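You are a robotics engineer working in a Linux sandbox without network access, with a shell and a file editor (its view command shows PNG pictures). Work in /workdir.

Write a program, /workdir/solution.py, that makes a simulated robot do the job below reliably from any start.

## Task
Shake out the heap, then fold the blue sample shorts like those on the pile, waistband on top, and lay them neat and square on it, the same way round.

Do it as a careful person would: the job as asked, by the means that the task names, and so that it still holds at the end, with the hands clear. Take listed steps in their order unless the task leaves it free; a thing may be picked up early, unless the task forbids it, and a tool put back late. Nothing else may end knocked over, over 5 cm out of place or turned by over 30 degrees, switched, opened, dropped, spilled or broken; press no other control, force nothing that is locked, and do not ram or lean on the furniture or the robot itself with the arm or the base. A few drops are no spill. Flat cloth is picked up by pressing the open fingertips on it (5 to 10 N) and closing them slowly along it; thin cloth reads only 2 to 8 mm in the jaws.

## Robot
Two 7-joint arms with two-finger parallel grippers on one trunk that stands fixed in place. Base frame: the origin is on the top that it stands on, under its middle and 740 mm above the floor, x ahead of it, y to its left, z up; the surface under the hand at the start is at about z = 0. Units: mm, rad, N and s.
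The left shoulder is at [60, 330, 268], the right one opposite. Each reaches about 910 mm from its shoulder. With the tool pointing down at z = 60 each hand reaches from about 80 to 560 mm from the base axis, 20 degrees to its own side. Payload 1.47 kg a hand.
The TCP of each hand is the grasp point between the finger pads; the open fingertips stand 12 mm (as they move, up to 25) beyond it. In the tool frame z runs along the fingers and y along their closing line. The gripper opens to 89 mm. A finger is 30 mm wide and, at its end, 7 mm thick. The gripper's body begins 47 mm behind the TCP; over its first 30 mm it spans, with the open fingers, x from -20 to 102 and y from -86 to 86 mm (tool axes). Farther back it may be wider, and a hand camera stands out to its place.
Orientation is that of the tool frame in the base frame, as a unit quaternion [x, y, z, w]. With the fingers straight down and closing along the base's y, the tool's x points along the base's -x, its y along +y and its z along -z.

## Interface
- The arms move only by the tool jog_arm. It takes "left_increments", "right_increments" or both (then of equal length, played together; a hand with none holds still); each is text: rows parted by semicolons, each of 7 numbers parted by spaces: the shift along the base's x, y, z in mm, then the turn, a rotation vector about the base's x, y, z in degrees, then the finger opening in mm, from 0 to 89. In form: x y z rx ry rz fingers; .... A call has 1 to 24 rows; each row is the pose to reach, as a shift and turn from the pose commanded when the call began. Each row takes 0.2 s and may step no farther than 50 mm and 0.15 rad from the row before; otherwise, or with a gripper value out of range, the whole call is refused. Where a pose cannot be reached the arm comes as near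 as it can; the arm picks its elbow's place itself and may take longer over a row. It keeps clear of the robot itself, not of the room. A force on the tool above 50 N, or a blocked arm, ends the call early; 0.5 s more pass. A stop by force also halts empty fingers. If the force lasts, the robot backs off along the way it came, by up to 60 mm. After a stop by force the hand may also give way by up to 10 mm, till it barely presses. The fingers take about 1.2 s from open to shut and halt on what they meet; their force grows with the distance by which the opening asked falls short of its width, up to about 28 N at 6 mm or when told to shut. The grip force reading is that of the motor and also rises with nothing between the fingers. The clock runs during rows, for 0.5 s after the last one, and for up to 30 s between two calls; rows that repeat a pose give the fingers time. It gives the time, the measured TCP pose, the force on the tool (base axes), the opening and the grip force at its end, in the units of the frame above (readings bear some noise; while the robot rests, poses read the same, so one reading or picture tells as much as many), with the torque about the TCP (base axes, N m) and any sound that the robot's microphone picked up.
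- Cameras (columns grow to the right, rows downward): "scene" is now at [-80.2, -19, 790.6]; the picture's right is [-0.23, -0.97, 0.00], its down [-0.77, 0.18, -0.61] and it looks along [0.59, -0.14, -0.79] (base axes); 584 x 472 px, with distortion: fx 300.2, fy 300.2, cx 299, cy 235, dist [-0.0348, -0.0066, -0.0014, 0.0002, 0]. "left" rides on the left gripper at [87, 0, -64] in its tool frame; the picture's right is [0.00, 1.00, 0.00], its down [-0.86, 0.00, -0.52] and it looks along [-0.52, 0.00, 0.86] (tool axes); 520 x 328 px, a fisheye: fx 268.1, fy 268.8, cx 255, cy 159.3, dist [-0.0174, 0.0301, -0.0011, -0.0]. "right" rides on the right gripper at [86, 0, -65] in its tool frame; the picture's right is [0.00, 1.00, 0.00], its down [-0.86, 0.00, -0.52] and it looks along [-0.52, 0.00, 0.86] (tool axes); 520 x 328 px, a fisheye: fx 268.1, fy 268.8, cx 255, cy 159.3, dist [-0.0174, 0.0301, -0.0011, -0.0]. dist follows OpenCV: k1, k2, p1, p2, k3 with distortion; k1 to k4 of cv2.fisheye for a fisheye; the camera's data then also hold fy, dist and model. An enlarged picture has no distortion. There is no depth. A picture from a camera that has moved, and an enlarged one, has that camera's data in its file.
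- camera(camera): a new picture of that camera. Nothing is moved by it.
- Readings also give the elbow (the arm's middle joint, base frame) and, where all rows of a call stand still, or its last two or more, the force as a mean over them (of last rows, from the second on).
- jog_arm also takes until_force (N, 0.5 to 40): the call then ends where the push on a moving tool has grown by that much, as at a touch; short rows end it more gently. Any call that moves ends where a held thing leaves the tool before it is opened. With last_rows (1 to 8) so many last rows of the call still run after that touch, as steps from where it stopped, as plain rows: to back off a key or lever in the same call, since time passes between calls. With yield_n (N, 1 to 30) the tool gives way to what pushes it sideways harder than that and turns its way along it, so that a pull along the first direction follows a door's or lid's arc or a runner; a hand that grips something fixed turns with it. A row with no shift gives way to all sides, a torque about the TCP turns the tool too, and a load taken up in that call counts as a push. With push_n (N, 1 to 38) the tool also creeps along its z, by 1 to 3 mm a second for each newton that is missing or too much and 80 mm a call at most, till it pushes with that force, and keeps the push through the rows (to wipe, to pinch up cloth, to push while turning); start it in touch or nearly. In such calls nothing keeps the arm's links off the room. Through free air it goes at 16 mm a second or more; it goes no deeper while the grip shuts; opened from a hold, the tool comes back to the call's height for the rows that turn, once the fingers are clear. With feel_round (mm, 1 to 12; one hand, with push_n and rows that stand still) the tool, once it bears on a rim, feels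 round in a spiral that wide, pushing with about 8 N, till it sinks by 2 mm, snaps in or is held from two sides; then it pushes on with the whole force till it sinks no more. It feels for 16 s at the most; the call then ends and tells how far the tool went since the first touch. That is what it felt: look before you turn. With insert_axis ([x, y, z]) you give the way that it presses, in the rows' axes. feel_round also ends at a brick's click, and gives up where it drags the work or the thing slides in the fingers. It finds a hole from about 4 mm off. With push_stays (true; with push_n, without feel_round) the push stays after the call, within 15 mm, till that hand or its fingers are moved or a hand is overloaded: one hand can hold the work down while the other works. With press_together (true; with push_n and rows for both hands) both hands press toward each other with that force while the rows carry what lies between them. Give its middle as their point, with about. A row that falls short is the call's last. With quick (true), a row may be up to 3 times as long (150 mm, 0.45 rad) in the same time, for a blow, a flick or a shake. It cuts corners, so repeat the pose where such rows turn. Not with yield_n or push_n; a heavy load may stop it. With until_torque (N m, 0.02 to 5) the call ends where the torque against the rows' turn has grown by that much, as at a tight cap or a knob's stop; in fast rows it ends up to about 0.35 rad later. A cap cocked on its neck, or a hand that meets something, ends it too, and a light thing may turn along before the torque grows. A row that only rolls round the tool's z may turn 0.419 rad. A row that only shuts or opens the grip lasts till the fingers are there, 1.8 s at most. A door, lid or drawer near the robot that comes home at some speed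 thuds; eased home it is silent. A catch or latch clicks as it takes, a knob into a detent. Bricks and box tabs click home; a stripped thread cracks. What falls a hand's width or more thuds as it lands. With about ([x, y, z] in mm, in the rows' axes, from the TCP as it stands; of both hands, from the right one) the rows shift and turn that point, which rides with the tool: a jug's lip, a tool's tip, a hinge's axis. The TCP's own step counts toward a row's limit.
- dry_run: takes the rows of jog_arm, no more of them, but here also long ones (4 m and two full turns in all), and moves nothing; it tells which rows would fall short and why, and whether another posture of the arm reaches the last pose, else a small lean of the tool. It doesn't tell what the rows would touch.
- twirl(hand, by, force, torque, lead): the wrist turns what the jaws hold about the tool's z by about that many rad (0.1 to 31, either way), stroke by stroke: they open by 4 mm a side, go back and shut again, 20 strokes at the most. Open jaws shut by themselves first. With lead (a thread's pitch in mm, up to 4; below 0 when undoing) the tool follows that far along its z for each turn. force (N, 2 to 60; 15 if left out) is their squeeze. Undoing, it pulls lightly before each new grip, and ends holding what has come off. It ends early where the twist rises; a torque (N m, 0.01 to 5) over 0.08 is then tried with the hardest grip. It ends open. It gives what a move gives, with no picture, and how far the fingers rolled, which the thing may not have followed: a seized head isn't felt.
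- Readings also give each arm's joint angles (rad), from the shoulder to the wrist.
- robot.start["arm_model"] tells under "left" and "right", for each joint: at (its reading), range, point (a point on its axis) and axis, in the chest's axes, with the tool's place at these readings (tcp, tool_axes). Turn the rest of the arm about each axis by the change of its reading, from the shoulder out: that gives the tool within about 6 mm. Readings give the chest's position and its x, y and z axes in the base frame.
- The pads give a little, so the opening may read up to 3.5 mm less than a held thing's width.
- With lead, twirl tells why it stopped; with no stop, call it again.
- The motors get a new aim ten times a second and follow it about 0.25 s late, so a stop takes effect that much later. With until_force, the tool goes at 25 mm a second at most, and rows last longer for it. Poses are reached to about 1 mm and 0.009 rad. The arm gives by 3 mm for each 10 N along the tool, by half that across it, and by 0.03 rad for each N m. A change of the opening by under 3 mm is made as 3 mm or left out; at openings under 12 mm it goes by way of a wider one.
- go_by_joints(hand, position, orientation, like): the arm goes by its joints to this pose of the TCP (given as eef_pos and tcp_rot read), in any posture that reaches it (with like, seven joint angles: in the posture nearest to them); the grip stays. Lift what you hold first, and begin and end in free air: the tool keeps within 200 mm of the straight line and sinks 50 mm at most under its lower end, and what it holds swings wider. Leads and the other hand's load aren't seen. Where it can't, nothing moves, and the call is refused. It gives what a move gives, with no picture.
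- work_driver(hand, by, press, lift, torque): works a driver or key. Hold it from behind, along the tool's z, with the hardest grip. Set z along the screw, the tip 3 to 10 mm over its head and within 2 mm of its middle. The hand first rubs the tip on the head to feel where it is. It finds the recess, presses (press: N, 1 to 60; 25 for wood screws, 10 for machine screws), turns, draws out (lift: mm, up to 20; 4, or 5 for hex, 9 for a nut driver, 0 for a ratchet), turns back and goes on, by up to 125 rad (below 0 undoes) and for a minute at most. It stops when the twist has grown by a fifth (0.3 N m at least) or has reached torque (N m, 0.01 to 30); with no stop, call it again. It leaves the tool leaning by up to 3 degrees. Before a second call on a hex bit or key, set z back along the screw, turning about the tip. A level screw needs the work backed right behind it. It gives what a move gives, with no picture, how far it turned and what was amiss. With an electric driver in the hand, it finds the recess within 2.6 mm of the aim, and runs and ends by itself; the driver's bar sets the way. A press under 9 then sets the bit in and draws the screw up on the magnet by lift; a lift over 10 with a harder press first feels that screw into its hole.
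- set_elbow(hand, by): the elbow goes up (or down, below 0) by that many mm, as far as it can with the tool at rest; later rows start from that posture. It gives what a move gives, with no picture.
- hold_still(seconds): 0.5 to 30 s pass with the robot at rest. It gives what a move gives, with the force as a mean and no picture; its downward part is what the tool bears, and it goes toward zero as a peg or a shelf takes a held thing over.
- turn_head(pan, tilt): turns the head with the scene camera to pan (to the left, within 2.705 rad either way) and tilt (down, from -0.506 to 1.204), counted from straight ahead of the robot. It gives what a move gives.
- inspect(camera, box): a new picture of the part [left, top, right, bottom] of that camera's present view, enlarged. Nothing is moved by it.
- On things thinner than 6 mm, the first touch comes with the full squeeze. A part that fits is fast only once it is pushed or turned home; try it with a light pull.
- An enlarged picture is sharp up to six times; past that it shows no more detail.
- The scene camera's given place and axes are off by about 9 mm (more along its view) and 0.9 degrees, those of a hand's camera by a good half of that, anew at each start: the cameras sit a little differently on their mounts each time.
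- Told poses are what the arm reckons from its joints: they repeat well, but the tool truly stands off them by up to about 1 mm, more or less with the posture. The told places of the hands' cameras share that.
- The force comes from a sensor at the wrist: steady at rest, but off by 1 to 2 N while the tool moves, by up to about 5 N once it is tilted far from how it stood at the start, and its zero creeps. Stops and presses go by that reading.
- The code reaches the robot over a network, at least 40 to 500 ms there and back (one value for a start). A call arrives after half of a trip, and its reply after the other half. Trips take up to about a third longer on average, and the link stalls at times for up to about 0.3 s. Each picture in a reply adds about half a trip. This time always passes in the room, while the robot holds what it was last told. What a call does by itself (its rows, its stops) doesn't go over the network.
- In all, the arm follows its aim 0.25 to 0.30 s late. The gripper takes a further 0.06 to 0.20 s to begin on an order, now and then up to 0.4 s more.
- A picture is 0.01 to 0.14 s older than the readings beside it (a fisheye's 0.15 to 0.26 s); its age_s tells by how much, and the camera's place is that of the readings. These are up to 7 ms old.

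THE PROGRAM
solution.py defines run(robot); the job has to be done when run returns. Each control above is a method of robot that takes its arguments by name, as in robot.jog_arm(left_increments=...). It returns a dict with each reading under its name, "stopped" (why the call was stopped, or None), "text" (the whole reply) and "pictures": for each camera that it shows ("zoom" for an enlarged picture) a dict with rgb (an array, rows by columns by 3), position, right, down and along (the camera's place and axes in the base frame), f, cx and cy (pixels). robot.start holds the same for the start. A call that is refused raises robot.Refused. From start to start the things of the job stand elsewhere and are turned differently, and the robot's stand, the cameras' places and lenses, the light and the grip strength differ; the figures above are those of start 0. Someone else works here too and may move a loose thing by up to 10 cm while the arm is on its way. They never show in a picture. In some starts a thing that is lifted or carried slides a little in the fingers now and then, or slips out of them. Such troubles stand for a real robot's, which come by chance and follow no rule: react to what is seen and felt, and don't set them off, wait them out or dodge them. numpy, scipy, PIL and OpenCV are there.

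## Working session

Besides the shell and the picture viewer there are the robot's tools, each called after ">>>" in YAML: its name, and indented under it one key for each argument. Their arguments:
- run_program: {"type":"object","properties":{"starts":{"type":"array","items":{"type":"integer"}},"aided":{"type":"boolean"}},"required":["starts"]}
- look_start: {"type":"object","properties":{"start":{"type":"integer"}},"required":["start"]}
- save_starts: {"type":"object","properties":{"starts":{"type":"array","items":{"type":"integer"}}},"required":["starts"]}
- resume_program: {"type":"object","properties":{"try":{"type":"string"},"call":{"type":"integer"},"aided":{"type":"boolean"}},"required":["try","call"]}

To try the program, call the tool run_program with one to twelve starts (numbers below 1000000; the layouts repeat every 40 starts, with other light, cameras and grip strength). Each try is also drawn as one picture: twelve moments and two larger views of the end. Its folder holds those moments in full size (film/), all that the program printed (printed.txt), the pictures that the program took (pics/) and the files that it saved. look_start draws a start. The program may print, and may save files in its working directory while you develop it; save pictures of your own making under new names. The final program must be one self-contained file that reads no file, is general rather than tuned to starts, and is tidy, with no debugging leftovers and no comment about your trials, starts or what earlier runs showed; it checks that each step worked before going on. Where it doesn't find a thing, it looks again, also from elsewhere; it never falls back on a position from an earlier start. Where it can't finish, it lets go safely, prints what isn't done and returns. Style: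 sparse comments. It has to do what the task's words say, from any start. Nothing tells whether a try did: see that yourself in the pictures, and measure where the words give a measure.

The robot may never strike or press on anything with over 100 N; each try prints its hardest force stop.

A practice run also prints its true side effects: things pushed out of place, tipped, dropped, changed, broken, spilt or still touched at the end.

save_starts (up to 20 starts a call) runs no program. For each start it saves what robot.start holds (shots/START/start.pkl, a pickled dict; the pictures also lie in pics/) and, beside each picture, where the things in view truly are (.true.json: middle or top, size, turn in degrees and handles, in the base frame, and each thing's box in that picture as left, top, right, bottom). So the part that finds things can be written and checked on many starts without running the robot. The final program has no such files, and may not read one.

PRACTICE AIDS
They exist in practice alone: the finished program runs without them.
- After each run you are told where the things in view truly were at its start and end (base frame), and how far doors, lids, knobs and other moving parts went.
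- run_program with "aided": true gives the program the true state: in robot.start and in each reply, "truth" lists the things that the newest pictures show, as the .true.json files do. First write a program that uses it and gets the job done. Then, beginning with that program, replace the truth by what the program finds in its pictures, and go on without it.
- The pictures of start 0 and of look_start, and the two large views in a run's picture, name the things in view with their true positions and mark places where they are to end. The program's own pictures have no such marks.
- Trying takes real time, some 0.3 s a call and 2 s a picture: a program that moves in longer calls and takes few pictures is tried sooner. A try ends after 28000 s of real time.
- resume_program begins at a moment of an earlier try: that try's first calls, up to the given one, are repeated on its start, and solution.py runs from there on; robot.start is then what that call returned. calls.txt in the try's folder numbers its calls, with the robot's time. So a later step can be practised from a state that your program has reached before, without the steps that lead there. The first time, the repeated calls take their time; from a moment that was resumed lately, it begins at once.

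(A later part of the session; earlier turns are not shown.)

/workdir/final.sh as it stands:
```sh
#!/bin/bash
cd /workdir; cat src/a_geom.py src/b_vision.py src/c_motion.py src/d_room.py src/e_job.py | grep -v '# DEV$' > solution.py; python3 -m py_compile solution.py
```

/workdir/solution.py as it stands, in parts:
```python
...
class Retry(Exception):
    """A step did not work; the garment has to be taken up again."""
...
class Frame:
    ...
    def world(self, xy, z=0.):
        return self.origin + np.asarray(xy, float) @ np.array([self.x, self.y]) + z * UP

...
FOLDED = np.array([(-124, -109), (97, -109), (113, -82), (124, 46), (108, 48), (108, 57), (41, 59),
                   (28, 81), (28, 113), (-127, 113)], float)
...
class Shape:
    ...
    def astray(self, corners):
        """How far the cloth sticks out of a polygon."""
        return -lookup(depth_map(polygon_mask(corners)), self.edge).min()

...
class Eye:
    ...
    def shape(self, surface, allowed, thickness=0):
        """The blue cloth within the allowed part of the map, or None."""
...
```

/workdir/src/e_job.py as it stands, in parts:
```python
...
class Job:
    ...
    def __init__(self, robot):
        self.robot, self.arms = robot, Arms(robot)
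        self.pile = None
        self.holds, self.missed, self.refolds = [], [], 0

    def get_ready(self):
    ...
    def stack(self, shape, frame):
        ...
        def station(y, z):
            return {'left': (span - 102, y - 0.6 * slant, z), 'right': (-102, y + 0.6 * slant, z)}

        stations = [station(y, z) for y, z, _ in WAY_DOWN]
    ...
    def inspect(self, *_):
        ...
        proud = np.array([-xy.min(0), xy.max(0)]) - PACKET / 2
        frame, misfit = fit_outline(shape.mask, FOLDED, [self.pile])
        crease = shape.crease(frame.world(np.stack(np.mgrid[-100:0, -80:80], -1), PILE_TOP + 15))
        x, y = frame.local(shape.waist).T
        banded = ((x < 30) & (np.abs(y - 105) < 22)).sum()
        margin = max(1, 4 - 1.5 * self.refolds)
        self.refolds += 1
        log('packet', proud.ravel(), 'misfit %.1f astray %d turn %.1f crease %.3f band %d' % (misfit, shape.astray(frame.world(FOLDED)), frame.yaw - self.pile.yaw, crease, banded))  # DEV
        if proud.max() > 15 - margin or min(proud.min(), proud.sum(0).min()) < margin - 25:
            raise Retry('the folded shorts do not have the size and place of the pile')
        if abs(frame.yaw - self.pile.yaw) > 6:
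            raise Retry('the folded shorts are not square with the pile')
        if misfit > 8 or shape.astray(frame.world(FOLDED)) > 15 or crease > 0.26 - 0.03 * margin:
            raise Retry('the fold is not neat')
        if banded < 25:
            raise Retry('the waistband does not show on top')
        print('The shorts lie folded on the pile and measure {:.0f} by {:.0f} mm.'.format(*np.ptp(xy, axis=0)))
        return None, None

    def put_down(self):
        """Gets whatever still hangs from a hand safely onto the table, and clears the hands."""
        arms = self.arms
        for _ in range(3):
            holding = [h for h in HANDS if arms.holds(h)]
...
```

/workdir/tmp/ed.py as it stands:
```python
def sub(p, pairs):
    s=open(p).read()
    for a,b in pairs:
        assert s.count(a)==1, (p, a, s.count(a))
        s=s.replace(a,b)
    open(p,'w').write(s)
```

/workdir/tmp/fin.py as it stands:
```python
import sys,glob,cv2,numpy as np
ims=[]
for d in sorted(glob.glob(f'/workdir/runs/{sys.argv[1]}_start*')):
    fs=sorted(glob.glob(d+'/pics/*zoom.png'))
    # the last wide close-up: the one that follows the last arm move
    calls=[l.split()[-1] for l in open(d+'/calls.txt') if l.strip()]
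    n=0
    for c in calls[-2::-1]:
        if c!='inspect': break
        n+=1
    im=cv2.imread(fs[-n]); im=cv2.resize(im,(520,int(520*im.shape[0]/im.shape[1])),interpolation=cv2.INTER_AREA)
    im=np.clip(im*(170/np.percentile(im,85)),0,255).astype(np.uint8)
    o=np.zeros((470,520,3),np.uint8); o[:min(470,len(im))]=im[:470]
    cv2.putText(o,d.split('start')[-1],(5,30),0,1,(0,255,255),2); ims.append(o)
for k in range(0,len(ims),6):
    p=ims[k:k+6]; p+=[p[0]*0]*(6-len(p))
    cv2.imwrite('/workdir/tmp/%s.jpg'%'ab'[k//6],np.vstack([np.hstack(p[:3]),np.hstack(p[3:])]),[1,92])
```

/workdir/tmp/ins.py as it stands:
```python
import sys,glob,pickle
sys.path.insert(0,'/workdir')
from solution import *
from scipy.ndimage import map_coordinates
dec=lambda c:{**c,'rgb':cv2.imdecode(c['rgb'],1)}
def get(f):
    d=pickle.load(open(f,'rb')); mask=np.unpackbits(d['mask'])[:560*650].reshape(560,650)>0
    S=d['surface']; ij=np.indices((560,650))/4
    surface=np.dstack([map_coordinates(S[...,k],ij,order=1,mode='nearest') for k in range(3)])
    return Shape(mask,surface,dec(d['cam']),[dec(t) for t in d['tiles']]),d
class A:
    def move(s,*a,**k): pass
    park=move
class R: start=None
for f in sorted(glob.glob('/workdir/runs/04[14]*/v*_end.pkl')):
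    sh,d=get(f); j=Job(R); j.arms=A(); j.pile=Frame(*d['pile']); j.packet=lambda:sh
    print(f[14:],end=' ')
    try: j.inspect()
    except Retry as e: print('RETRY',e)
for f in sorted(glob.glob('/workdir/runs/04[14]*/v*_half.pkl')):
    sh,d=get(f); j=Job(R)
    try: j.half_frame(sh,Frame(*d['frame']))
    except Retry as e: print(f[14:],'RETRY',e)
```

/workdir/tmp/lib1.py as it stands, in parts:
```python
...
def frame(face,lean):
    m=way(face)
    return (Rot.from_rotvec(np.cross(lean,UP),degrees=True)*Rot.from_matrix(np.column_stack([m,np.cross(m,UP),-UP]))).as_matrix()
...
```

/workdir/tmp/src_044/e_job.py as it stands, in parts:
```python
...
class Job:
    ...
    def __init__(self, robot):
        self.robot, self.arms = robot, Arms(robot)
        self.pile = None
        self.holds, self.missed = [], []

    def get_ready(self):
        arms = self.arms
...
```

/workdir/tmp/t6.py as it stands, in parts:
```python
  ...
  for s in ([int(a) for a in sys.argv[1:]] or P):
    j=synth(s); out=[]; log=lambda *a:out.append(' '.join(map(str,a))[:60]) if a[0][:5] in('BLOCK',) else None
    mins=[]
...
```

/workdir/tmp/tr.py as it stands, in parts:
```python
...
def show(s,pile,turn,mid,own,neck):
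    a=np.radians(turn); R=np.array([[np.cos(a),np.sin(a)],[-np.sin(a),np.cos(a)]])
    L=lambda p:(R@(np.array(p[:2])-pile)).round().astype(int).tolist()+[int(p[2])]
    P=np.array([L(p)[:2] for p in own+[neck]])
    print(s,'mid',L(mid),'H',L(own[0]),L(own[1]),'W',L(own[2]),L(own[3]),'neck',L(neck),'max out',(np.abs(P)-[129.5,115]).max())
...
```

View /workdir/tmp/a.jpg

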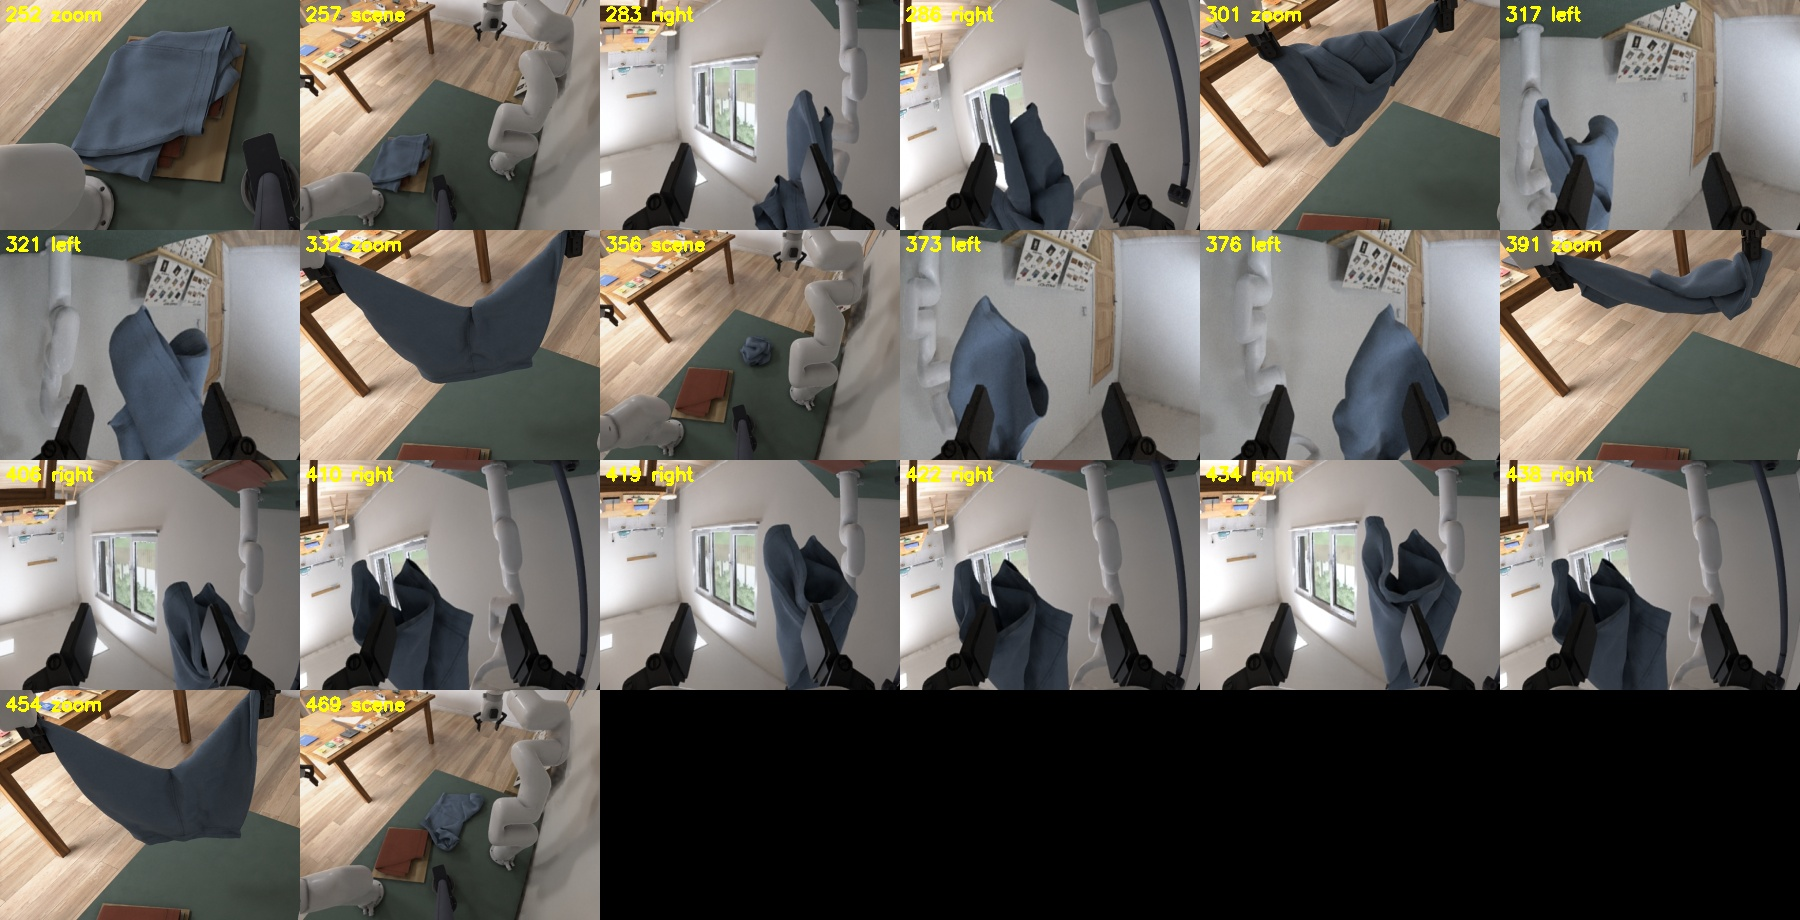

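```bash
cd /workdir; cp -r src tmp/src_045; python3 - <<'E'
import sys; sys.path.insert(0,'tmp')
from ed import sub
sub('src/e_job.py',[
("        self.holds, self.missed, self.refolds = [], [], 0\n","        self.holds, self.missed = [], []\n        self.refolds, self.aim = 0, 0.\n"),
("""            return {'left': (span - 102, y - 0.6 * slant, z), 'right': (-102, y + 0.6 * slant, z)}
""","""            return {'left': (self.aim + span - 102, y - 0.6 * slant, z), 'right': (self.aim - 102, y + 0.6 * slant, z)}
"""),
("""        if proud.max() > 15 - margin or min(proud.min(), proud.sum(0).min()) < margin - 25:
            raise Retry('the folded shorts do not have the size and place of the pile')
        if abs(frame.yaw - self.pile.yaw) > 6:
            raise Retry('the folded shorts are not square with the pile')
        if misfit > 8 or shape.astray(frame.world(FOLDED)) > 15 or crease > 0.26 - 0.03 * margin:
            raise Retry('the fold is not neat')
        if banded < 25:
            raise Retry('the waistband does not show on top')
""","""        if misfit > 8 or shape.astray(frame.world(FOLDED)) > 15 or crease > 0.26 - 0.03 * margin:
            raise Retry('the fold is not neat')
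        if banded < 25:
            raise Retry('the waistband does not show on top')
        # A neat fold that lies to one side tells where to aim the next.
        self.aim = np.clip(self.aim + 0.3 * (proud[0, 0] - proud[1, 0]), -16, 16)
        if proud.max() > 15 - margin or min(proud.min(), proud.sum(0).min()) < margin - 25:
            raise Retry('the folded shorts do not have the size and place of the pile')
        if abs(frame.yaw - self.pile.yaw) > 6:
            raise Retry('the folded shorts are not square with the pile')
"""),
])
E
./final.sh; awk 'length>120{print FILENAME": "FNR": "$0}' solution.py; sed -i 's/    except Retry as e: print(.RETRY.,e)/    except Retry as e: print("RETRY",e,round(j.aim))/' tmp/ins.py; python3 tmp/ins.py | grep -i retry
sed 's/j=synth(s); out/j=synth(s); j.aim=AIM; out/' tmp/t6.py | sed '1a AIM=float(os.environ["AIM"])' > tmp/t6a.py; AIM=-16 python3 tmp/t6a.py 0 11 14 16 27 34 4 32; AIM=16 python3 tmp/t6a.py 0 11 14 16 27 34 4 32
```

```text
041_start144/v17_end.pkl RETRY the folded shorts do not have the size and place of the pile 9
041_start146/v26_end.pkl RETRY the folded shorts do not have the size and place of the pile 9
041_start153/v29_end.pkl RETRY the folded shorts do not have the size and place of the pile 2
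044_start160/v17_end.pkl RETRY the folded shorts do not have the size and place of the pile -10
044_start172/v17_end.pkl RETRY the folded shorts do not have the size and place of the pile -6
044_start173/v31_end.pkl RETRY the folded shorts do not have the size and place of the pile 1
044_start174/v21_end.pkl RETRY the fold is not neat 0
041_start153/v16_half.pkl RETRY the halves do not lie on each other
041_start154/v15_half.pkl RETRY the halves do not lie on each other
044_start163/v15_half.pkl RETRY the halves do not lie on each other
044_start174/v19_half.pkl RETRY the halves do not lie on each other
0  4% 0% | open [ 325. -215.] 36 half [ 325. -305.] 20 min 16 lean [21.  3.]
11  0% 0% | open [ 310. -200.] 36 half [ 325. -305.] 20 min 15 lean [34.  3.]
14  0% 0% | open [ 295. -185.] 36 half [ 280. -260.] 10 min 19 lean [33.  3.]
16  1% 0% | open [ 310. -200.] 36 half [ 325. -305.] 20 min 14 lean [31.  3.]
27  0% 0% | open [ 310. -200.] 36 half [ 280. -260.] 10 min 17 lean [35.  3.]
34  0% 0% | open [ 310. -200.] 36 half [ 280. -260.] 10 min 23 lean [25.  3.]
4  3% 0% | open [190. -50.] 0 half [160.  25.] -60 min 37 lean [0. 3.]
32  13% 0% | open [190. -50.] 0 half [160.  -5.] -60 min 29 lean [0. 3.]
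0  4% 0% | open [ 325. -215.] 36 half [ 325. -305.] 20 min 14 lean [21.  3.]
11  0% 0% | open [ 310. -200.] 36 half [ 325. -305.] 20 min 6 lean [34.  3.]
14  0% 0% | open [ 295. -185.] 36 half [ 280. -260.] 10 min 16 lean [33.  3.]
16  1% 0% | open [ 310. -200.] 36 half [ 325. -305.] 20 min 4 lean [31.  3.]
27  0% 0% | open [ 310. -200.] 36 half [ 280. -260.] 10 min 14 lean [35.  3.]
34  0% 0% | open [ 310. -200.] 36 half [ 280. -260.] 10 min 15 lean [25.  3.]
4  3% 0% | open [190. -50.] 0 half [160.  25.] -60 min 37 lean [0. 3.]
32  13% 0% | open [190. -50.] 0 half [160.  -5.] -60 min 29 lean [0. 3.]
```

>>> run_program:
  starts: [212,213,214,215,216,217,218,219,220,221,222,227]
  aided: false

```text
start 212: the program ran to its end; ended at 460 s after 293 calls; force stops 0; side effects: none; picture: runs/046_start212/film.png
truly, at the start (base frame, mm): blue sample shorts middle [486.0, -169.0, 32.0], its own corners (two of the hem, then the upper outer ends) [[544.0, -169.0, 1.0], [434.0, -99.0, 2.0], [424.0, -158.0, 2.0], [513.0, -261.0, 1.0]], the middle of its top edge [408.0, -242.0, 4.0], 23% lying open; folded shorts middle [197.0, 114.0, 30.0], turned 134.0 degrees; folded shorts middle [197.0, 106.0, 14.0], turned 131.0 degrees; sample board middle [197.0, 108.0, 3.0], turned 133.0 degrees
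truly, at the end (base frame, mm): blue sample shorts middle [215.0, 111.0, 49.0], its own corners (two of the hem, then the upper outer ends) [[96.0, 193.0, 39.0], [78.0, 154.0, 52.0], [103.0, 57.0, 44.0], [118.0, 70.0, 62.0]], the middle of its top edge [199.0, -44.0, 61.0], 30% lying open
Trying again: the shorts do not open.
The shorts lie folded on the pile and measure 244 by 231 mm.

start 213: the program ran to its end; ended at 238 s after 150 calls; force stops 0; side effects: none; picture: runs/046_start213/film.png
truly, at the start (base frame, mm): blue sample shorts middle [319.0, -173.0, 28.0], its own corners (two of the hem, then the upper outer ends) [[323.0, -205.0, 1.0], [315.0, -109.0, 1.0], [326.0, -119.0, 15.0], [355.0, -142.0, 1.0]], the middle of its top edge [301.0, -93.0, 41.0], 24% lying open
truly, at the end (base frame, mm): blue sample shorts middle [326.0, 248.0, 48.0], its own corners (two of the hem, then the upper outer ends) [[331.0, 392.0, 43.0], [309.0, 393.0, 39.0], [214.0, 307.0, 31.0], [230.0, 324.0, 54.0]], the middle of its top edge [186.0, 183.0, 67.0], 32% lying open; folded shorts middle [327.0, 273.0, 30.0], turned 73.0 degrees; folded shorts middle [319.0, 270.0, 14.0], turned 70.0 degrees; sample board middle [319.0, 271.0, 3.0], turned 71.0 degrees
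The shorts lie folded on the pile and measure 245 by 227 mm.

start 214: the program ran to its end; ended at 371 s after 188 calls; force stops 0; side effects: none; picture: runs/046_start214/film.png
truly, at the start (base frame, mm): blue sample shorts middle [486.0, -169.0, 32.0], its own corners (two of the hem, then the upper outer ends) [[544.0, -169.0, 1.0], [434.0, -99.0, 2.0], [424.0, -159.0, 2.0], [513.0, -262.0, 1.0]], the middle of its top edge [408.0, -242.0, 4.0], 23% lying open; folded shorts middle [185.0, 159.0, 30.0], turned 140.0 degrees; folded shorts middle [186.0, 151.0, 14.0], turned 137.0 degrees; sample board middle [186.0, 153.0, 3.0], turned 139.0 degrees
truly, at the end (base frame, mm): blue sample shorts middle [206.0, 154.0, 48.0], its own corners (two of the hem, then the upper outer ends) [[68.0, 215.0, 45.0], [73.0, 179.0, 53.0], [111.0, 73.0, 30.0], [99.0, 96.0, 55.0]], the middle of its top edge [214.0, 1.0, 62.0], 32% lying open
The shorts lie folded on the pile and measure 252 by 227 mm.

start 215: the program ran to its end; ended at 278 s after 170 calls; force stops 0; side effects: none; picture: runs/046_start215/film.png
truly, at the start (base frame, mm): blue sample shorts middle [325.0, -163.0, 32.0], its own corners (two of the hem, then the upper outer ends) [[365.0, -204.0, 1.0], [337.0, -77.0, 2.0], [288.0, -112.0, 2.0], [278.0, -248.0, 1.0]], the middle of its top edge [217.0, -160.0, 4.0], 23% lying open; folded shorts middle [332.0, 199.0, 30.0], turned 108.0 degrees; folded shorts middle [329.0, 192.0, 14.0], turned 105.0 degrees; sample board middle [330.0, 193.0, 3.0], turned 107.0 degrees
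truly, at the end (base frame, mm): blue sample shorts middle [349.0, 183.0, 48.0], its own corners (two of the hem, then the upper outer ends) [[279.0, 299.0, 43.0], [264.0, 296.0, 45.0], [218.0, 180.0, 41.0], [232.0, 194.0, 57.0]], the middle of its top edge [255.0, 52.0, 59.0], 31% lying open; folded shorts middle [335.0, 200.0, 30.0], turned 108.0 degrees; folded shorts middle [330.0, 192.0, 14.0], turned 106.0 degrees
The shorts lie folded on the pile and measure 245 by 233 mm.

start 216: the program ran to its end; ended at 587 s after 312 calls; force stops 0; side effects: none; picture: runs/046_start216/film.png
truly, at the start (base frame, mm): blue sample shorts middle [486.0, -170.0, 32.0], its own corners (two of the hem, then the upper outer ends) [[543.0, -170.0, 1.0], [434.0, -100.0, 2.0], [424.0, -159.0, 2.0], [513.0, -262.0, 1.0]], the middle of its top edge [407.0, -243.0, 4.0], 23% lying open; folded shorts middle [208.0, 138.0, 30.0], turned 157.0 degrees; folded shorts middle [212.0, 130.0, 14.0], turned 154.0 degrees; sample board middle [211.0, 132.0, 3.0], turned 156.0 degrees; graded nest leaflet middle [541.0, -827.0, 120.0], turned 135.0 degrees
truly, at the end (base frame, mm): blue sample shorts middle [224.0, 143.0, 48.0], its own corners (two of the hem, then the upper outer ends) [[88.0, 135.0, 41.0], [80.0, 168.0, 29.0], [142.0, 59.0, 74.0], [145.0, 58.0, 44.0]], the middle of its top edge [266.0, -7.0, 42.0], 32% lying open
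Trying again: the folded shorts do not have the size and place of the pile.
The shorts lie folded on the pile and measure 259 by 227 mm.

start 217: the program ran to its end; ended at 256 s after 158 calls; force stops 0; side effects: none; picture: runs/046_start217/film.png
truly, at the start (base frame, mm): blue sample shorts middle [486.0, -188.0, 32.0], its own corners (two of the hem, then the upper outer ends) [[429.0, -188.0, 1.0], [538.0, -258.0, 2.0], [548.0, -199.0, 2.0], [459.0, -96.0, 1.0]], the middle of its top edge [565.0, -115.0, 4.0], 23% lying open; folded shorts middle [228.0, 177.0, 30.0], turned 135.0 degrees; folded shorts middle [228.0, 169.0, 14.0], turned 132.0 degrees
truly, at the end (base frame, mm): blue sample shorts middle [244.0, 174.0, 48.0], its own corners (two of the hem, then the upper outer ends) [[113.0, 242.0, 45.0], [109.0, 216.0, 57.0], [139.0, 117.0, 41.0], [142.0, 125.0, 64.0]], the middle of its top edge [238.0, 14.0, 53.0], 31% lying open
The shorts lie folded on the pile and measure 255 by 222 mm.

start 218: the program ran to its end; ended at 269 s after 163 calls; force stops 0; side effects: none; picture: runs/046_start218/film.png
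truly, at the start (base frame, mm): blue sample shorts middle [486.0, -169.0, 32.0], its own corners (two of the hem, then the upper outer ends) [[544.0, -169.0, 1.0], [434.0, -99.0, 2.0], [424.0, -158.0, 2.0], [513.0, -261.0, 1.0]], the middle of its top edge [408.0, -242.0, 4.0], 23% lying open; folded shorts middle [275.0, 134.0, 30.0], turned 128.0 degrees; folded shorts middle [275.0, 126.0, 14.0], turned 125.0 degrees; sample board middle [275.0, 128.0, 3.0], turned 127.0 degrees
truly, at the end (base frame, mm): blue sample shorts middle [292.0, 123.0, 47.0], its own corners (two of the hem, then the upper outer ends) [[182.0, 227.0, 47.0], [159.0, 200.0, 47.0], [179.0, 65.0, 42.0], [176.0, 92.0, 60.0]], the middle of its top edge [257.0, -29.0, 65.0], 33% lying open
The shorts lie folded on the pile and measure 251 by 233 mm.

start 219: the program ran to its end; ended at 261 s after 158 calls; force stops 0; side effects: none; picture: runs/046_start219/film.png
truly, at the start (base frame, mm): blue sample shorts middle [489.0, -179.0, 28.0], its own corners (two of the hem, then the upper outer ends) [[515.0, -199.0, 1.0], [441.0, -137.0, 1.0], [456.0, -137.0, 15.0], [493.0, -131.0, 1.0]], the middle of its top edge [420.0, -136.0, 41.0], 24% lying open; folded shorts middle [303.0, 99.0, 30.0], turned 129.0 degrees; folded shorts middle [303.0, 91.0, 14.0], turned 127.0 degrees; sample board middle [303.0, 93.0, 3.0], turned 128.0 degrees
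truly, at the end (base frame, mm): blue sample shorts middle [324.0, 92.0, 47.0], its own corners (two of the hem, then the upper outer ends) [[191.0, 148.0, 42.0], [202.0, 180.0, 43.0], [214.0, 54.0, 58.0], [211.0, 48.0, 40.0]], the middle of its top edge [294.0, -63.0, 45.0], 32% lying open
The shorts lie folded on the pile and measure 262 by 227 mm.

start 220: the program ran to its end; ended at 289 s after 157 calls; force stops 0; side effects: none; picture: runs/046_start220/film.png
truly, at the start (base frame, mm): blue sample shorts middle [489.0, -179.0, 28.0], its own corners (two of the hem, then the upper outer ends) [[515.0, -199.0, 1.0], [441.0, -137.0, 1.0], [456.0, -137.0, 15.0], [493.0, -131.0, 1.0]], the middle of its top edge [420.0, -136.0, 41.0], 24% lying open; folded shorts middle [223.0, 139.0, 30.0], turned 117.0 degrees; folded shorts middle [221.0, 131.0, 14.0], turned 114.0 degrees; sample board middle [221.0, 133.0, 3.0], turned 116.0 degrees; graded nest leaflet middle [543.0, -826.0, 120.0], turned 135.0 degrees
truly, at the end (base frame, mm): blue sample shorts middle [245.0, 124.0, 47.0], its own corners (two of the hem, then the upper outer ends) [[128.0, 197.0, 43.0], [138.0, 229.0, 50.0], [121.0, 117.0, 59.0], [125.0, 108.0, 42.0]], the middle of its top edge [187.0, -23.0, 51.0], 32% lying open
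The shorts lie folded on the pile and measure 250 by 220 mm.

start 221: the program ran to its end; ended at 310 s after 158 calls; force stops 0; side effects: none; picture: runs/046_start221/film.png
truly, at the start (base frame, mm): blue sample shorts middle [484.0, -177.0, 28.0], its own corners (two of the hem, then the upper outer ends) [[458.0, -157.0, 1.0], [532.0, -219.0, 1.0], [517.0, -219.0, 15.0], [480.0, -225.0, 1.0]], the middle of its top edge [553.0, -220.0, 41.0], 24% lying open; folded shorts middle [259.0, 114.0, 30.0], turned 142.0 degrees; folded shorts middle [261.0, 106.0, 14.0], turned 140.0 degrees; sample board middle [260.0, 108.0, 3.0], turned 141.0 degrees
truly, at the end (base frame, mm): blue sample shorts middle [282.0, 106.0, 47.0], its own corners (two of the hem, then the upper outer ends) [[148.0, 159.0, 49.0], [143.0, 131.0, 53.0], [176.0, 33.0, 34.0], [178.0, 51.0, 53.0]], the middle of its top edge [284.0, -53.0, 62.0], 31% lying open
The shorts lie folded on the pile and measure 247 by 231 mm.

start 222: the program ran to its end; ended at 669 s after 413 calls; force stops 0; side effects: none; picture: runs/046_start222/film.png
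truly, at the start (base frame, mm): blue sample shorts middle [324.0, -163.0, 32.0], its own corners (two of the hem, then the upper outer ends) [[365.0, -204.0, 1.0], [337.0, -77.0, 2.0], [288.0, -112.0, 2.0], [278.0, -248.0, 1.0]], the middle of its top edge [217.0, -160.0, 4.0], 23% lying open; folded shorts middle [316.0, 148.0, 30.0], turned 105.0 degrees; folded shorts middle [313.0, 140.0, 14.0], turned 102.0 degrees; sample board middle [313.0, 142.0, 3.0], turned 104.0 degrees
truly, at the end (base frame, mm): blue sample shorts middle [332.0, 127.0, 48.0], its own corners (two of the hem, then the upper outer ends) [[268.0, 237.0, 39.0], [247.0, 236.0, 54.0], [211.0, 117.0, 32.0], [217.0, 136.0, 59.0]], the middle of its top edge [243.0, 3.0, 58.0], 31% lying open
Trying again: one leg lies over the other.
Trying again: the folded shorts do not have the size and place of the pile.
Trying again: the shorts do not lie flat.
The shorts lie folded on the pile and measure 242 by 227 mm.

start 227: the program ran to its end; ended at 1168 s after 708 calls; force stops 0; side effects: none; picture: runs/046_start227/film.png
truly, at the start (base frame, mm): blue sample shorts middle [484.0, -177.0, 28.0], its own corners (two of the hem, then the upper outer ends) [[458.0, -157.0, 1.0], [532.0, -219.0, 1.0], [516.0, -220.0, 15.0], [480.0, -225.0, 1.0]], the middle of its top edge [553.0, -221.0, 41.0], 24% lying open; folded shorts middle [176.0, 139.0, 30.0], turned 144.0 degrees; folded shorts middle [178.0, 131.0, 14.0], turned 142.0 degrees; sample board middle [177.0, 133.0, 3.0], turned 143.0 degrees; graded nest leaflet middle [542.0, -826.0, 120.0], turned 135.0 degrees
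truly, at the end (base frame, mm): blue sample shorts middle [196.0, 147.0, 49.0], its own corners (two of the hem, then the upper outer ends) [[87.0, 225.0, 42.0], [56.0, 191.0, 50.0], [106.0, 71.0, 39.0], [106.0, 63.0, 54.0]], the middle of its top edge [224.0, -18.0, 55.0], 30% lying open
Trying again: the folded shorts do not have the size and place of the pile.
Trying again: the shorts do not open.
Trying again: the folded shorts do not have the size and place of the pile.
The shorts lie folded on the pile and measure 257 by 231 mm.
```

```bash
cd /workdir; cp solution.py tmp/solution_046.py; cmp solution.py runs/046_start212/solution.py && echo same; python3 tmp/fin.py 046; mv tmp/a.jpg tmp/c.jpg; python3 tmp/rp.py 046; python3 - <<'E'
import sys; sys.path.insert(0,'tmp')
from tr import show
show(212,(197,114),134,[215,111,49],[[96,193,39],[78,154,52],[103,57,44],[118,70,62]],[199,-44,61])
show(213,(327,273),73,[326,248,48],[[331,392,43],[309,393,39],[214,307,31],[230,324,54]],[186,183,67])
show(214,(185,159),140,[206,154,48],[[68,215,45],[73,179,53],[111,73,30],[99,96,55]],[214,1,62])
show(215,(335,200),108,[349,183,48],[[279,299,43],[264,296,45],[218,180,41],[232,194,57]],[255,52,59])
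show(216,(208,138),157,[224,143,48],[[88,135,41],[80,168,29],[142,59,74],[145,58,44]],[266,-7,42])
show(217,(228,177),135,[244,174,48],[[113,242,45],[109,216,57],[139,117,41],[142,125,64]],[238,14,53])
show(218,(275,134),128,[292,123,47],[[182,227,47],[159,200,47],[179,65,42],[176,92,60]],[257,-29,65])
show(219,(303,99),129,[324,92,47],[[191,148,42],[202,180,43],[214,54,58],[211,48,40]],[294,-63,45])
show(220,(223,139),117,[245,124,47],[[128,197,43],[138,229,50],[121,117,59],[125,108,42]],[187,-23,51])
show(221,(259,114),142,[282,106,47],[[148,159,49],[143,131,53],[176,33,34],[178,51,53]],[284,-53,62])
show(222,(316,148),105,[332,127,48],[[268,237,39],[247,236,54],[211,117,32],[217,136,59]],[243,3,58])
show(227,(176,139),144,[196,147,49],[[87,225,42],[56,191,50],[106,71,39],[106,63,54]],[224,-18,55])
E
```

```text
same
212 pile [197. 114.] 133
212 t456.8 proud(xlo ylo xhi yhi) [-7.  6. -7. -5.] size [-15.   1.] turn -1.9 misfit 5.6 astray 9 crease 0.10 band 75
213 pile [321. 269.] 71
213 t236.2 proud(xlo ylo xhi yhi) [ -1.  -2. -12.  -0.] size [-14.  -3.] turn 0.1 misfit 3.9 astray 3 crease 0.03 band 178
214 pile [186. 156.] 139
214 t365.3 proud(xlo ylo xhi yhi) [ 1. -5. -8.  1.] size [-7. -4.] turn 0.7 misfit 3.3 astray 4 crease 0.04 band 184
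215 pile [331. 197.] 106
215 t275.6 proud(xlo ylo xhi yhi) [ -1.   2. -12.   1.] size [-13.   3.] turn -4.3 misfit 3.6 astray 1 crease 0.05 band 54
216 pile [206. 137.] 156
216 t288.6 proud(xlo ylo xhi yhi) [-17.  16.  10. -10.] size [-7.  6.] turn -3.6 misfit 3.3 astray 4 crease 0.04 band 147
216 t583.1 proud(xlo ylo xhi yhi) [-8.  0.  7. -2.] size [-0. -2.] turn -1.5 misfit 2.9 astray 5 crease 0.07 band 167
217 pile [226. 179.] 134
217 t254.1 proud(xlo ylo xhi yhi) [-8. -4.  2. -4.] size [-5. -8.] turn 0.3 misfit 2.6 astray 1 crease 0.03 band 104
218 pile [274. 133.] 127
218 t266.4 proud(xlo ylo xhi yhi) [-5. -1. -4.  4.] size [-8.  3.] turn -1.6 misfit 2.7 astray 5 crease 0.03 band 150
219 pile [303.  99.] 128
219 t258.3 proud(xlo ylo xhi yhi) [-1.  3.  3. -5.] size [ 2. -2.] turn -0.6 misfit 4.0 astray 7 crease 0.03 band 176
220 pile [222. 138.] 116
220 t286.1 proud(xlo ylo xhi yhi) [ -0.   0.  -9. -11.] size [-10. -11.] turn 0.1 misfit 3.4 astray 6 crease 0.03 band 175
221 pile [258. 115.] 141
221 t306.5 proud(xlo ylo xhi yhi) [  1.  -1. -14.   2.] size [-13.   0.] turn -1.9 misfit 2.6 astray 1 crease 0.03 band 236
222 pile [315. 147.] 104
222 t335.5 proud(xlo ylo xhi yhi) [-10.  13.   1.   5.] size [-9. 17.] turn 5.6 misfit 5.5 astray 8 crease 0.06 band 107
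222 t666.7 proud(xlo ylo xhi yhi) [  3.  -3. -19.  -1.] size [-16.  -4.] turn -1.8 misfit 3.9 astray 1 crease 0.06 band 64
227 pile [177. 139.] 143
227 t252.3 proud(xlo ylo xhi yhi) [17. -3. -8.  8.] size [9. 6.] turn 1.6 misfit 5.7 astray 11 crease 0.03 band 97
227 t913.7 proud(xlo ylo xhi yhi) [-32.   1.  20.  -7.] size [-11.  -6.] turn 0.8 misfit 6.5 astray 1 crease 0.10 band 67
227 t1165.7 proud(xlo ylo xhi yhi) [-1.  7. -0. -7.] size [-1. -0.] turn 0.3 misfit 4.8 astray 3 crease 0.03 band 52
212 mid [-15, -11, 49] H [127, 18, 39] [111, 58, 52] W [24, 107, 44] [23, 87, 62] neck [-115, 108, 61] max out -2.5
213 mid [-24, -6, 48] H [115, 31, 43] [109, 52, 39] W [-1, 118, 31] [20, 108, 54] neck [-127, 109, 67] max out 3.0
214 mid [-19, -10, 48] H [126, 32, 45] [99, 57, 53] W [1, 113, 30] [25, 104, 55] neck [-124, 102, 62] max out -2.0
215 mid [-20, -8, 48] H [111, 23, 43] [113, 38, 45] W [17, 117, 41] [26, 100, 57] neck [-116, 122, 59] max out 7.0
216 mid [-13, -11, 48] H [109, 50, 41] [130, 22, 29] W [30, 99, 74] [27, 98, 44] neck [-110, 111, 42] max out 0.5
217 mid [-13, -9, 48] H [127, 35, 45] [112, 57, 57] W [21, 105, 41] [24, 98, 64] neck [-122, 108, 53] max out -2.5
218 mid [-19, -7, 47] H [131, 16, 47] [123, 51, 47] W [5, 118, 42] [28, 104, 60] neck [-117, 115, 65] max out 3.0
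219 mid [-19, -12, 47] H [109, 56, 42] [127, 28, 43] W [21, 97, 58] [18, 104, 40] neck [-120, 109, 45] max out -2.5
220 mid [-23, -13, 47] H [95, 58, 43] [119, 35, 50] W [27, 101, 59] [17, 101, 42] neck [-128, 106, 51] max out -1.5
221 mid [-23, -8, 47] H [115, 33, 49] [102, 58, 53] W [16, 115, 34] [25, 100, 53] neck [-123, 116, 62] max out 1.0
222 mid [-24, -10, 48] H [98, 23, 39] [103, 44, 54] W [-3, 109, 32] [14, 99, 59] neck [-121, 108, 58] max out -6.0
227 mid [-11, -18, 49] H [123, -17, 42] [128, 28, 50] W [17, 96, 39] [12, 103, 54] neck [-131, 99, 55] max out 1.5
```

View /workdir/tmp/c.jpg

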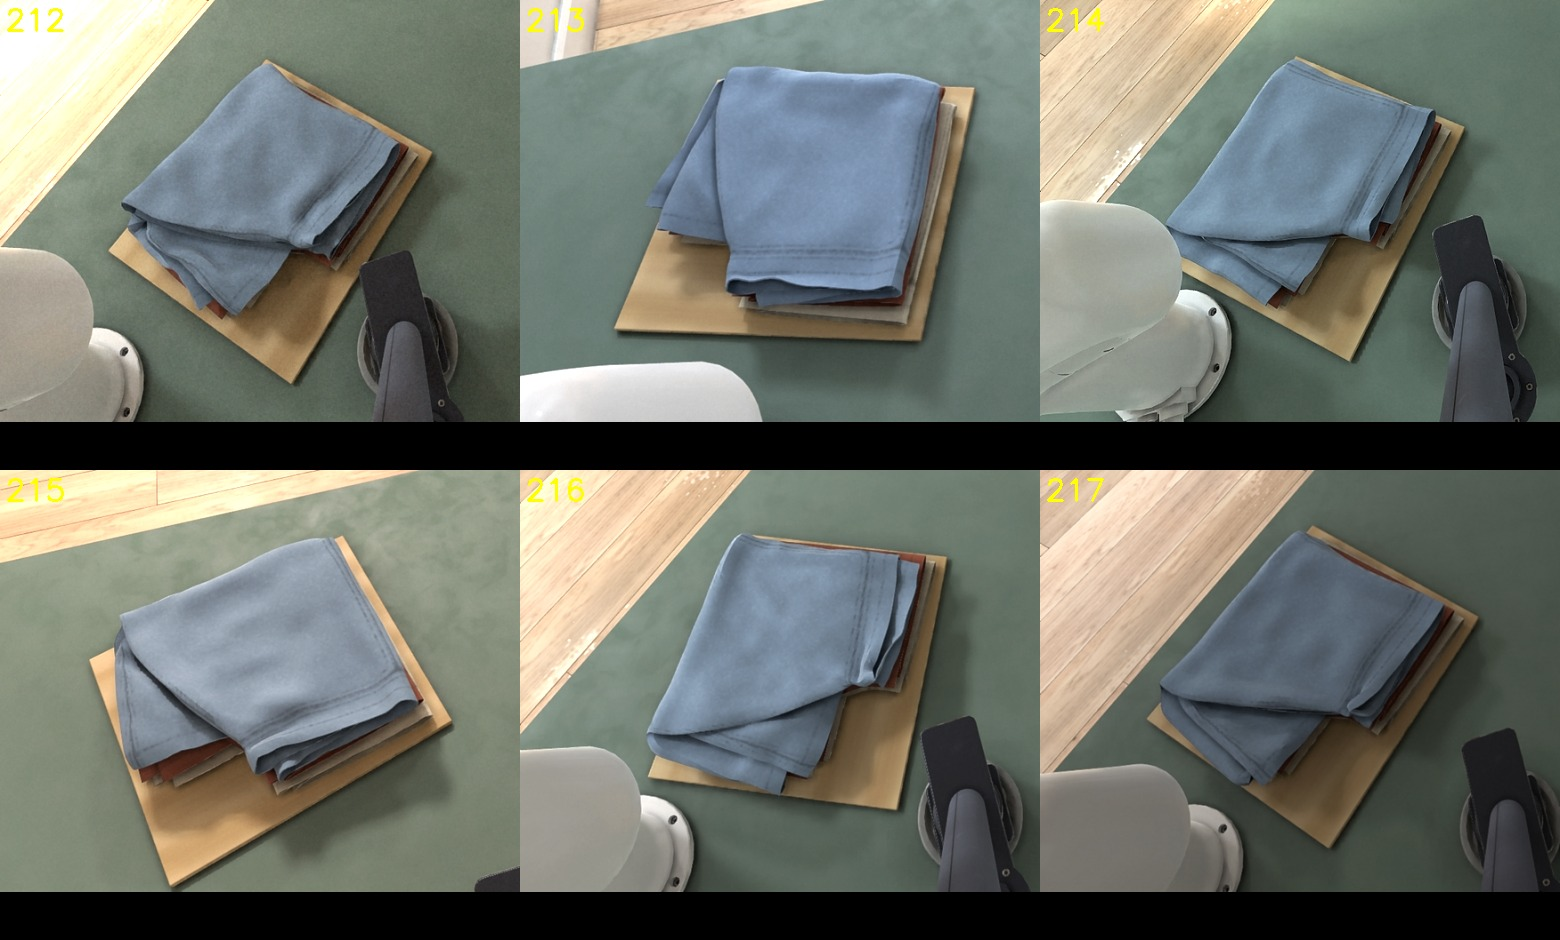

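View /workdir/tmp/b.jpg

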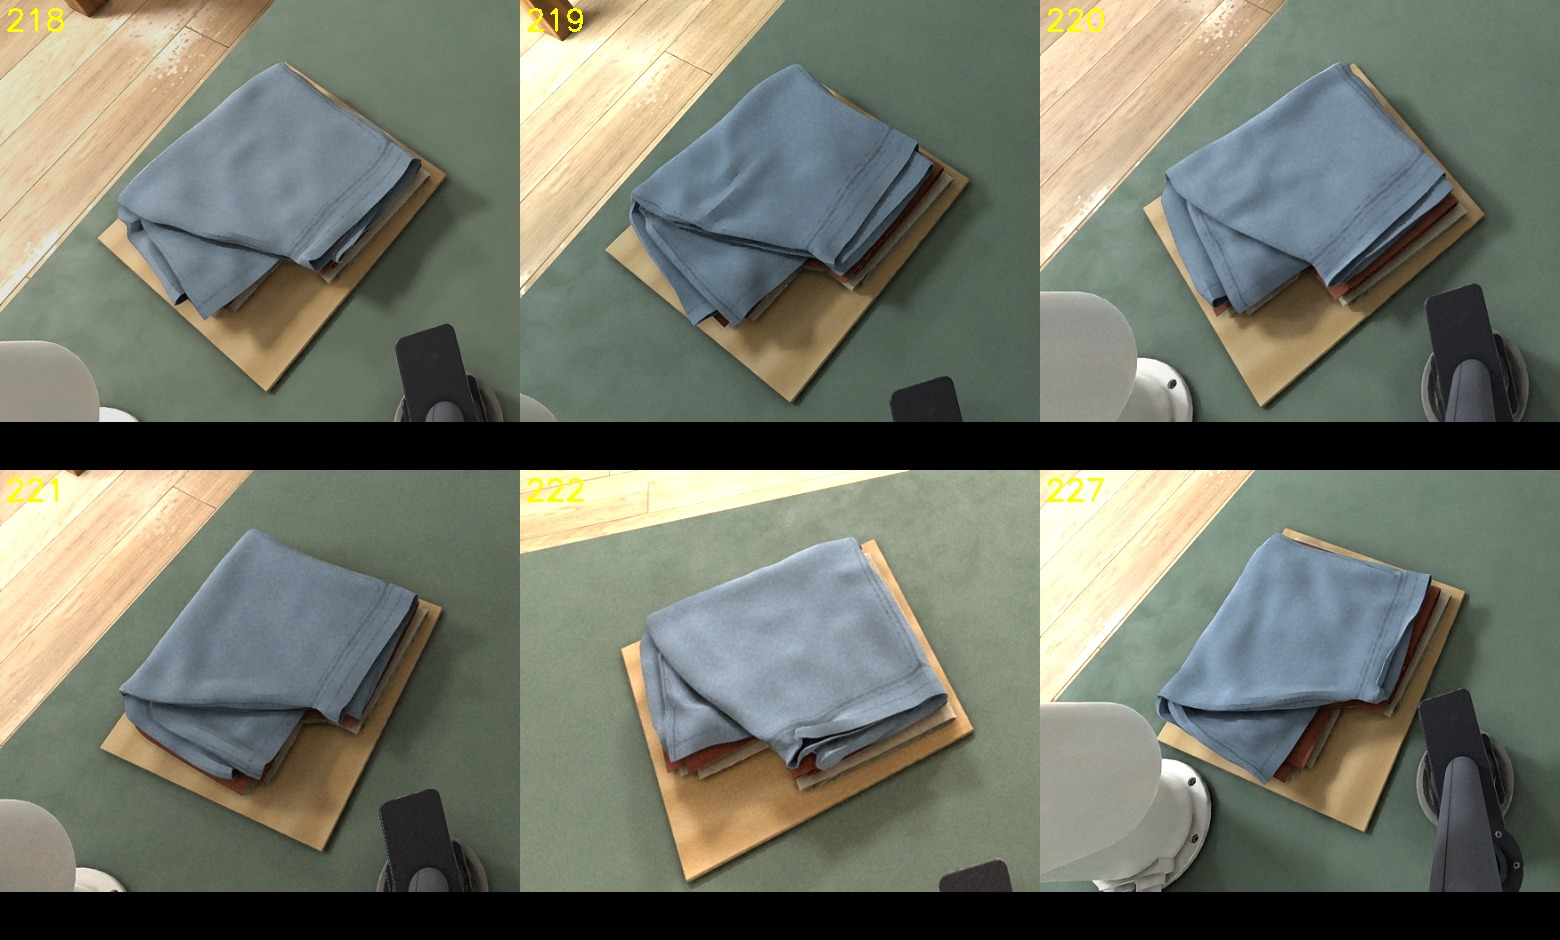

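```bash
cd /workdir; cmp solution.py runs/046_start227/solution.py && echo "identical to the tested file"; grep -nE "DEV|truth|pickle|open\(|imwrite|\blog\(|snap_|_LIMIT|_STOP|_VIEWS" solution.py; grep -nE "^(import|from)|print\(" solution.py; grep -nE "#" solution.py; wc -l solution.py
```

```text
identical to the tested file
127:    return np.log(cam['rgb'].sum(-1, dtype=np.float32) + 10)
132:    return np.log(rgb[..., [0, 2]] / rgb[..., [1]])
1184:    def shake_open(self, holder):
1260:        return self.open_out, self.lay_by_hems(self.shake_open(holder))
2:import time
3:from contextlib import suppress
4:from itertools import permutations, takewhile
6:import cv2
7:import numpy as np
8:from scipy.ndimage import map_coordinates, maximum_filter1d, minimum_filter1d
9:from scipy.optimize import least_squares, minimize
10:from scipy.spatial.transform import Rotation as Rot
1422:        print('The shorts lie folded on the pile and measure {:.0f} by {:.0f} mm.'.format(*np.ptp(xy, axis=0)))
1451:                print(f'Trying again: {trouble}.')
1468:        print(f'Not done: the shorts are not folded on the pile, as {trouble}.')
78:# ---------------------------------------------------------------- seeing
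266:# Outline of folded shorts seen from above: x toward the side seams, y toward the waistband.
270:# Outlines of the shorts halved and open: x from the waistband down the legs, y from the centre seam.
514:# ---------------------------------------------------------------- moving
524:# Balls (x, y, z in the tool frame, radius) that fill the gripper, its camera and the wrist.
842:# ---------------------------------------------------------------- choosing places
845:LOW = 33            # height of the hands when they put cloth down
968:# ---------------------------------------------------------------- the job
970:INSET = 16          # how far inside an edge the fingers close
971:FOLD = 218          # from the waistband to the crosswise fold
975:LONGEST = 535       # how far the shorts hang down from a corner
976:TRAIL = 260         # how far behind the hands the lowest part comes to lie
977:HIGH = 750          # height of the hand that the cloth hangs from
978:VIEWS = (130, -40)  # how far ahead of the hanging cloth the free hand looks at its tip
979:WAY_DOWN = ((100, 265, 40), (55, 170, 35), (-64, 78, 25), (-99, 72, 22))   # y on the pile, height, lean
1143:        # Cloth that clings to a finger is felt before it is torn from the other hand, and is drawn off lengthwise.
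1212:        # Drawn in over the table's edge, the lowest part cannot tuck under.
1239:        # Shorts that were turned over are let go on the move, or the waistband would curl.
1352:        # A slightly slanted fold swings legs that lie too narrow outward.
1398:        # Swung inward, the left shoulder hides less of the pile.
1416:        # A neat fold that lies to one side tells where to aim the next.
1468 solution.py
```

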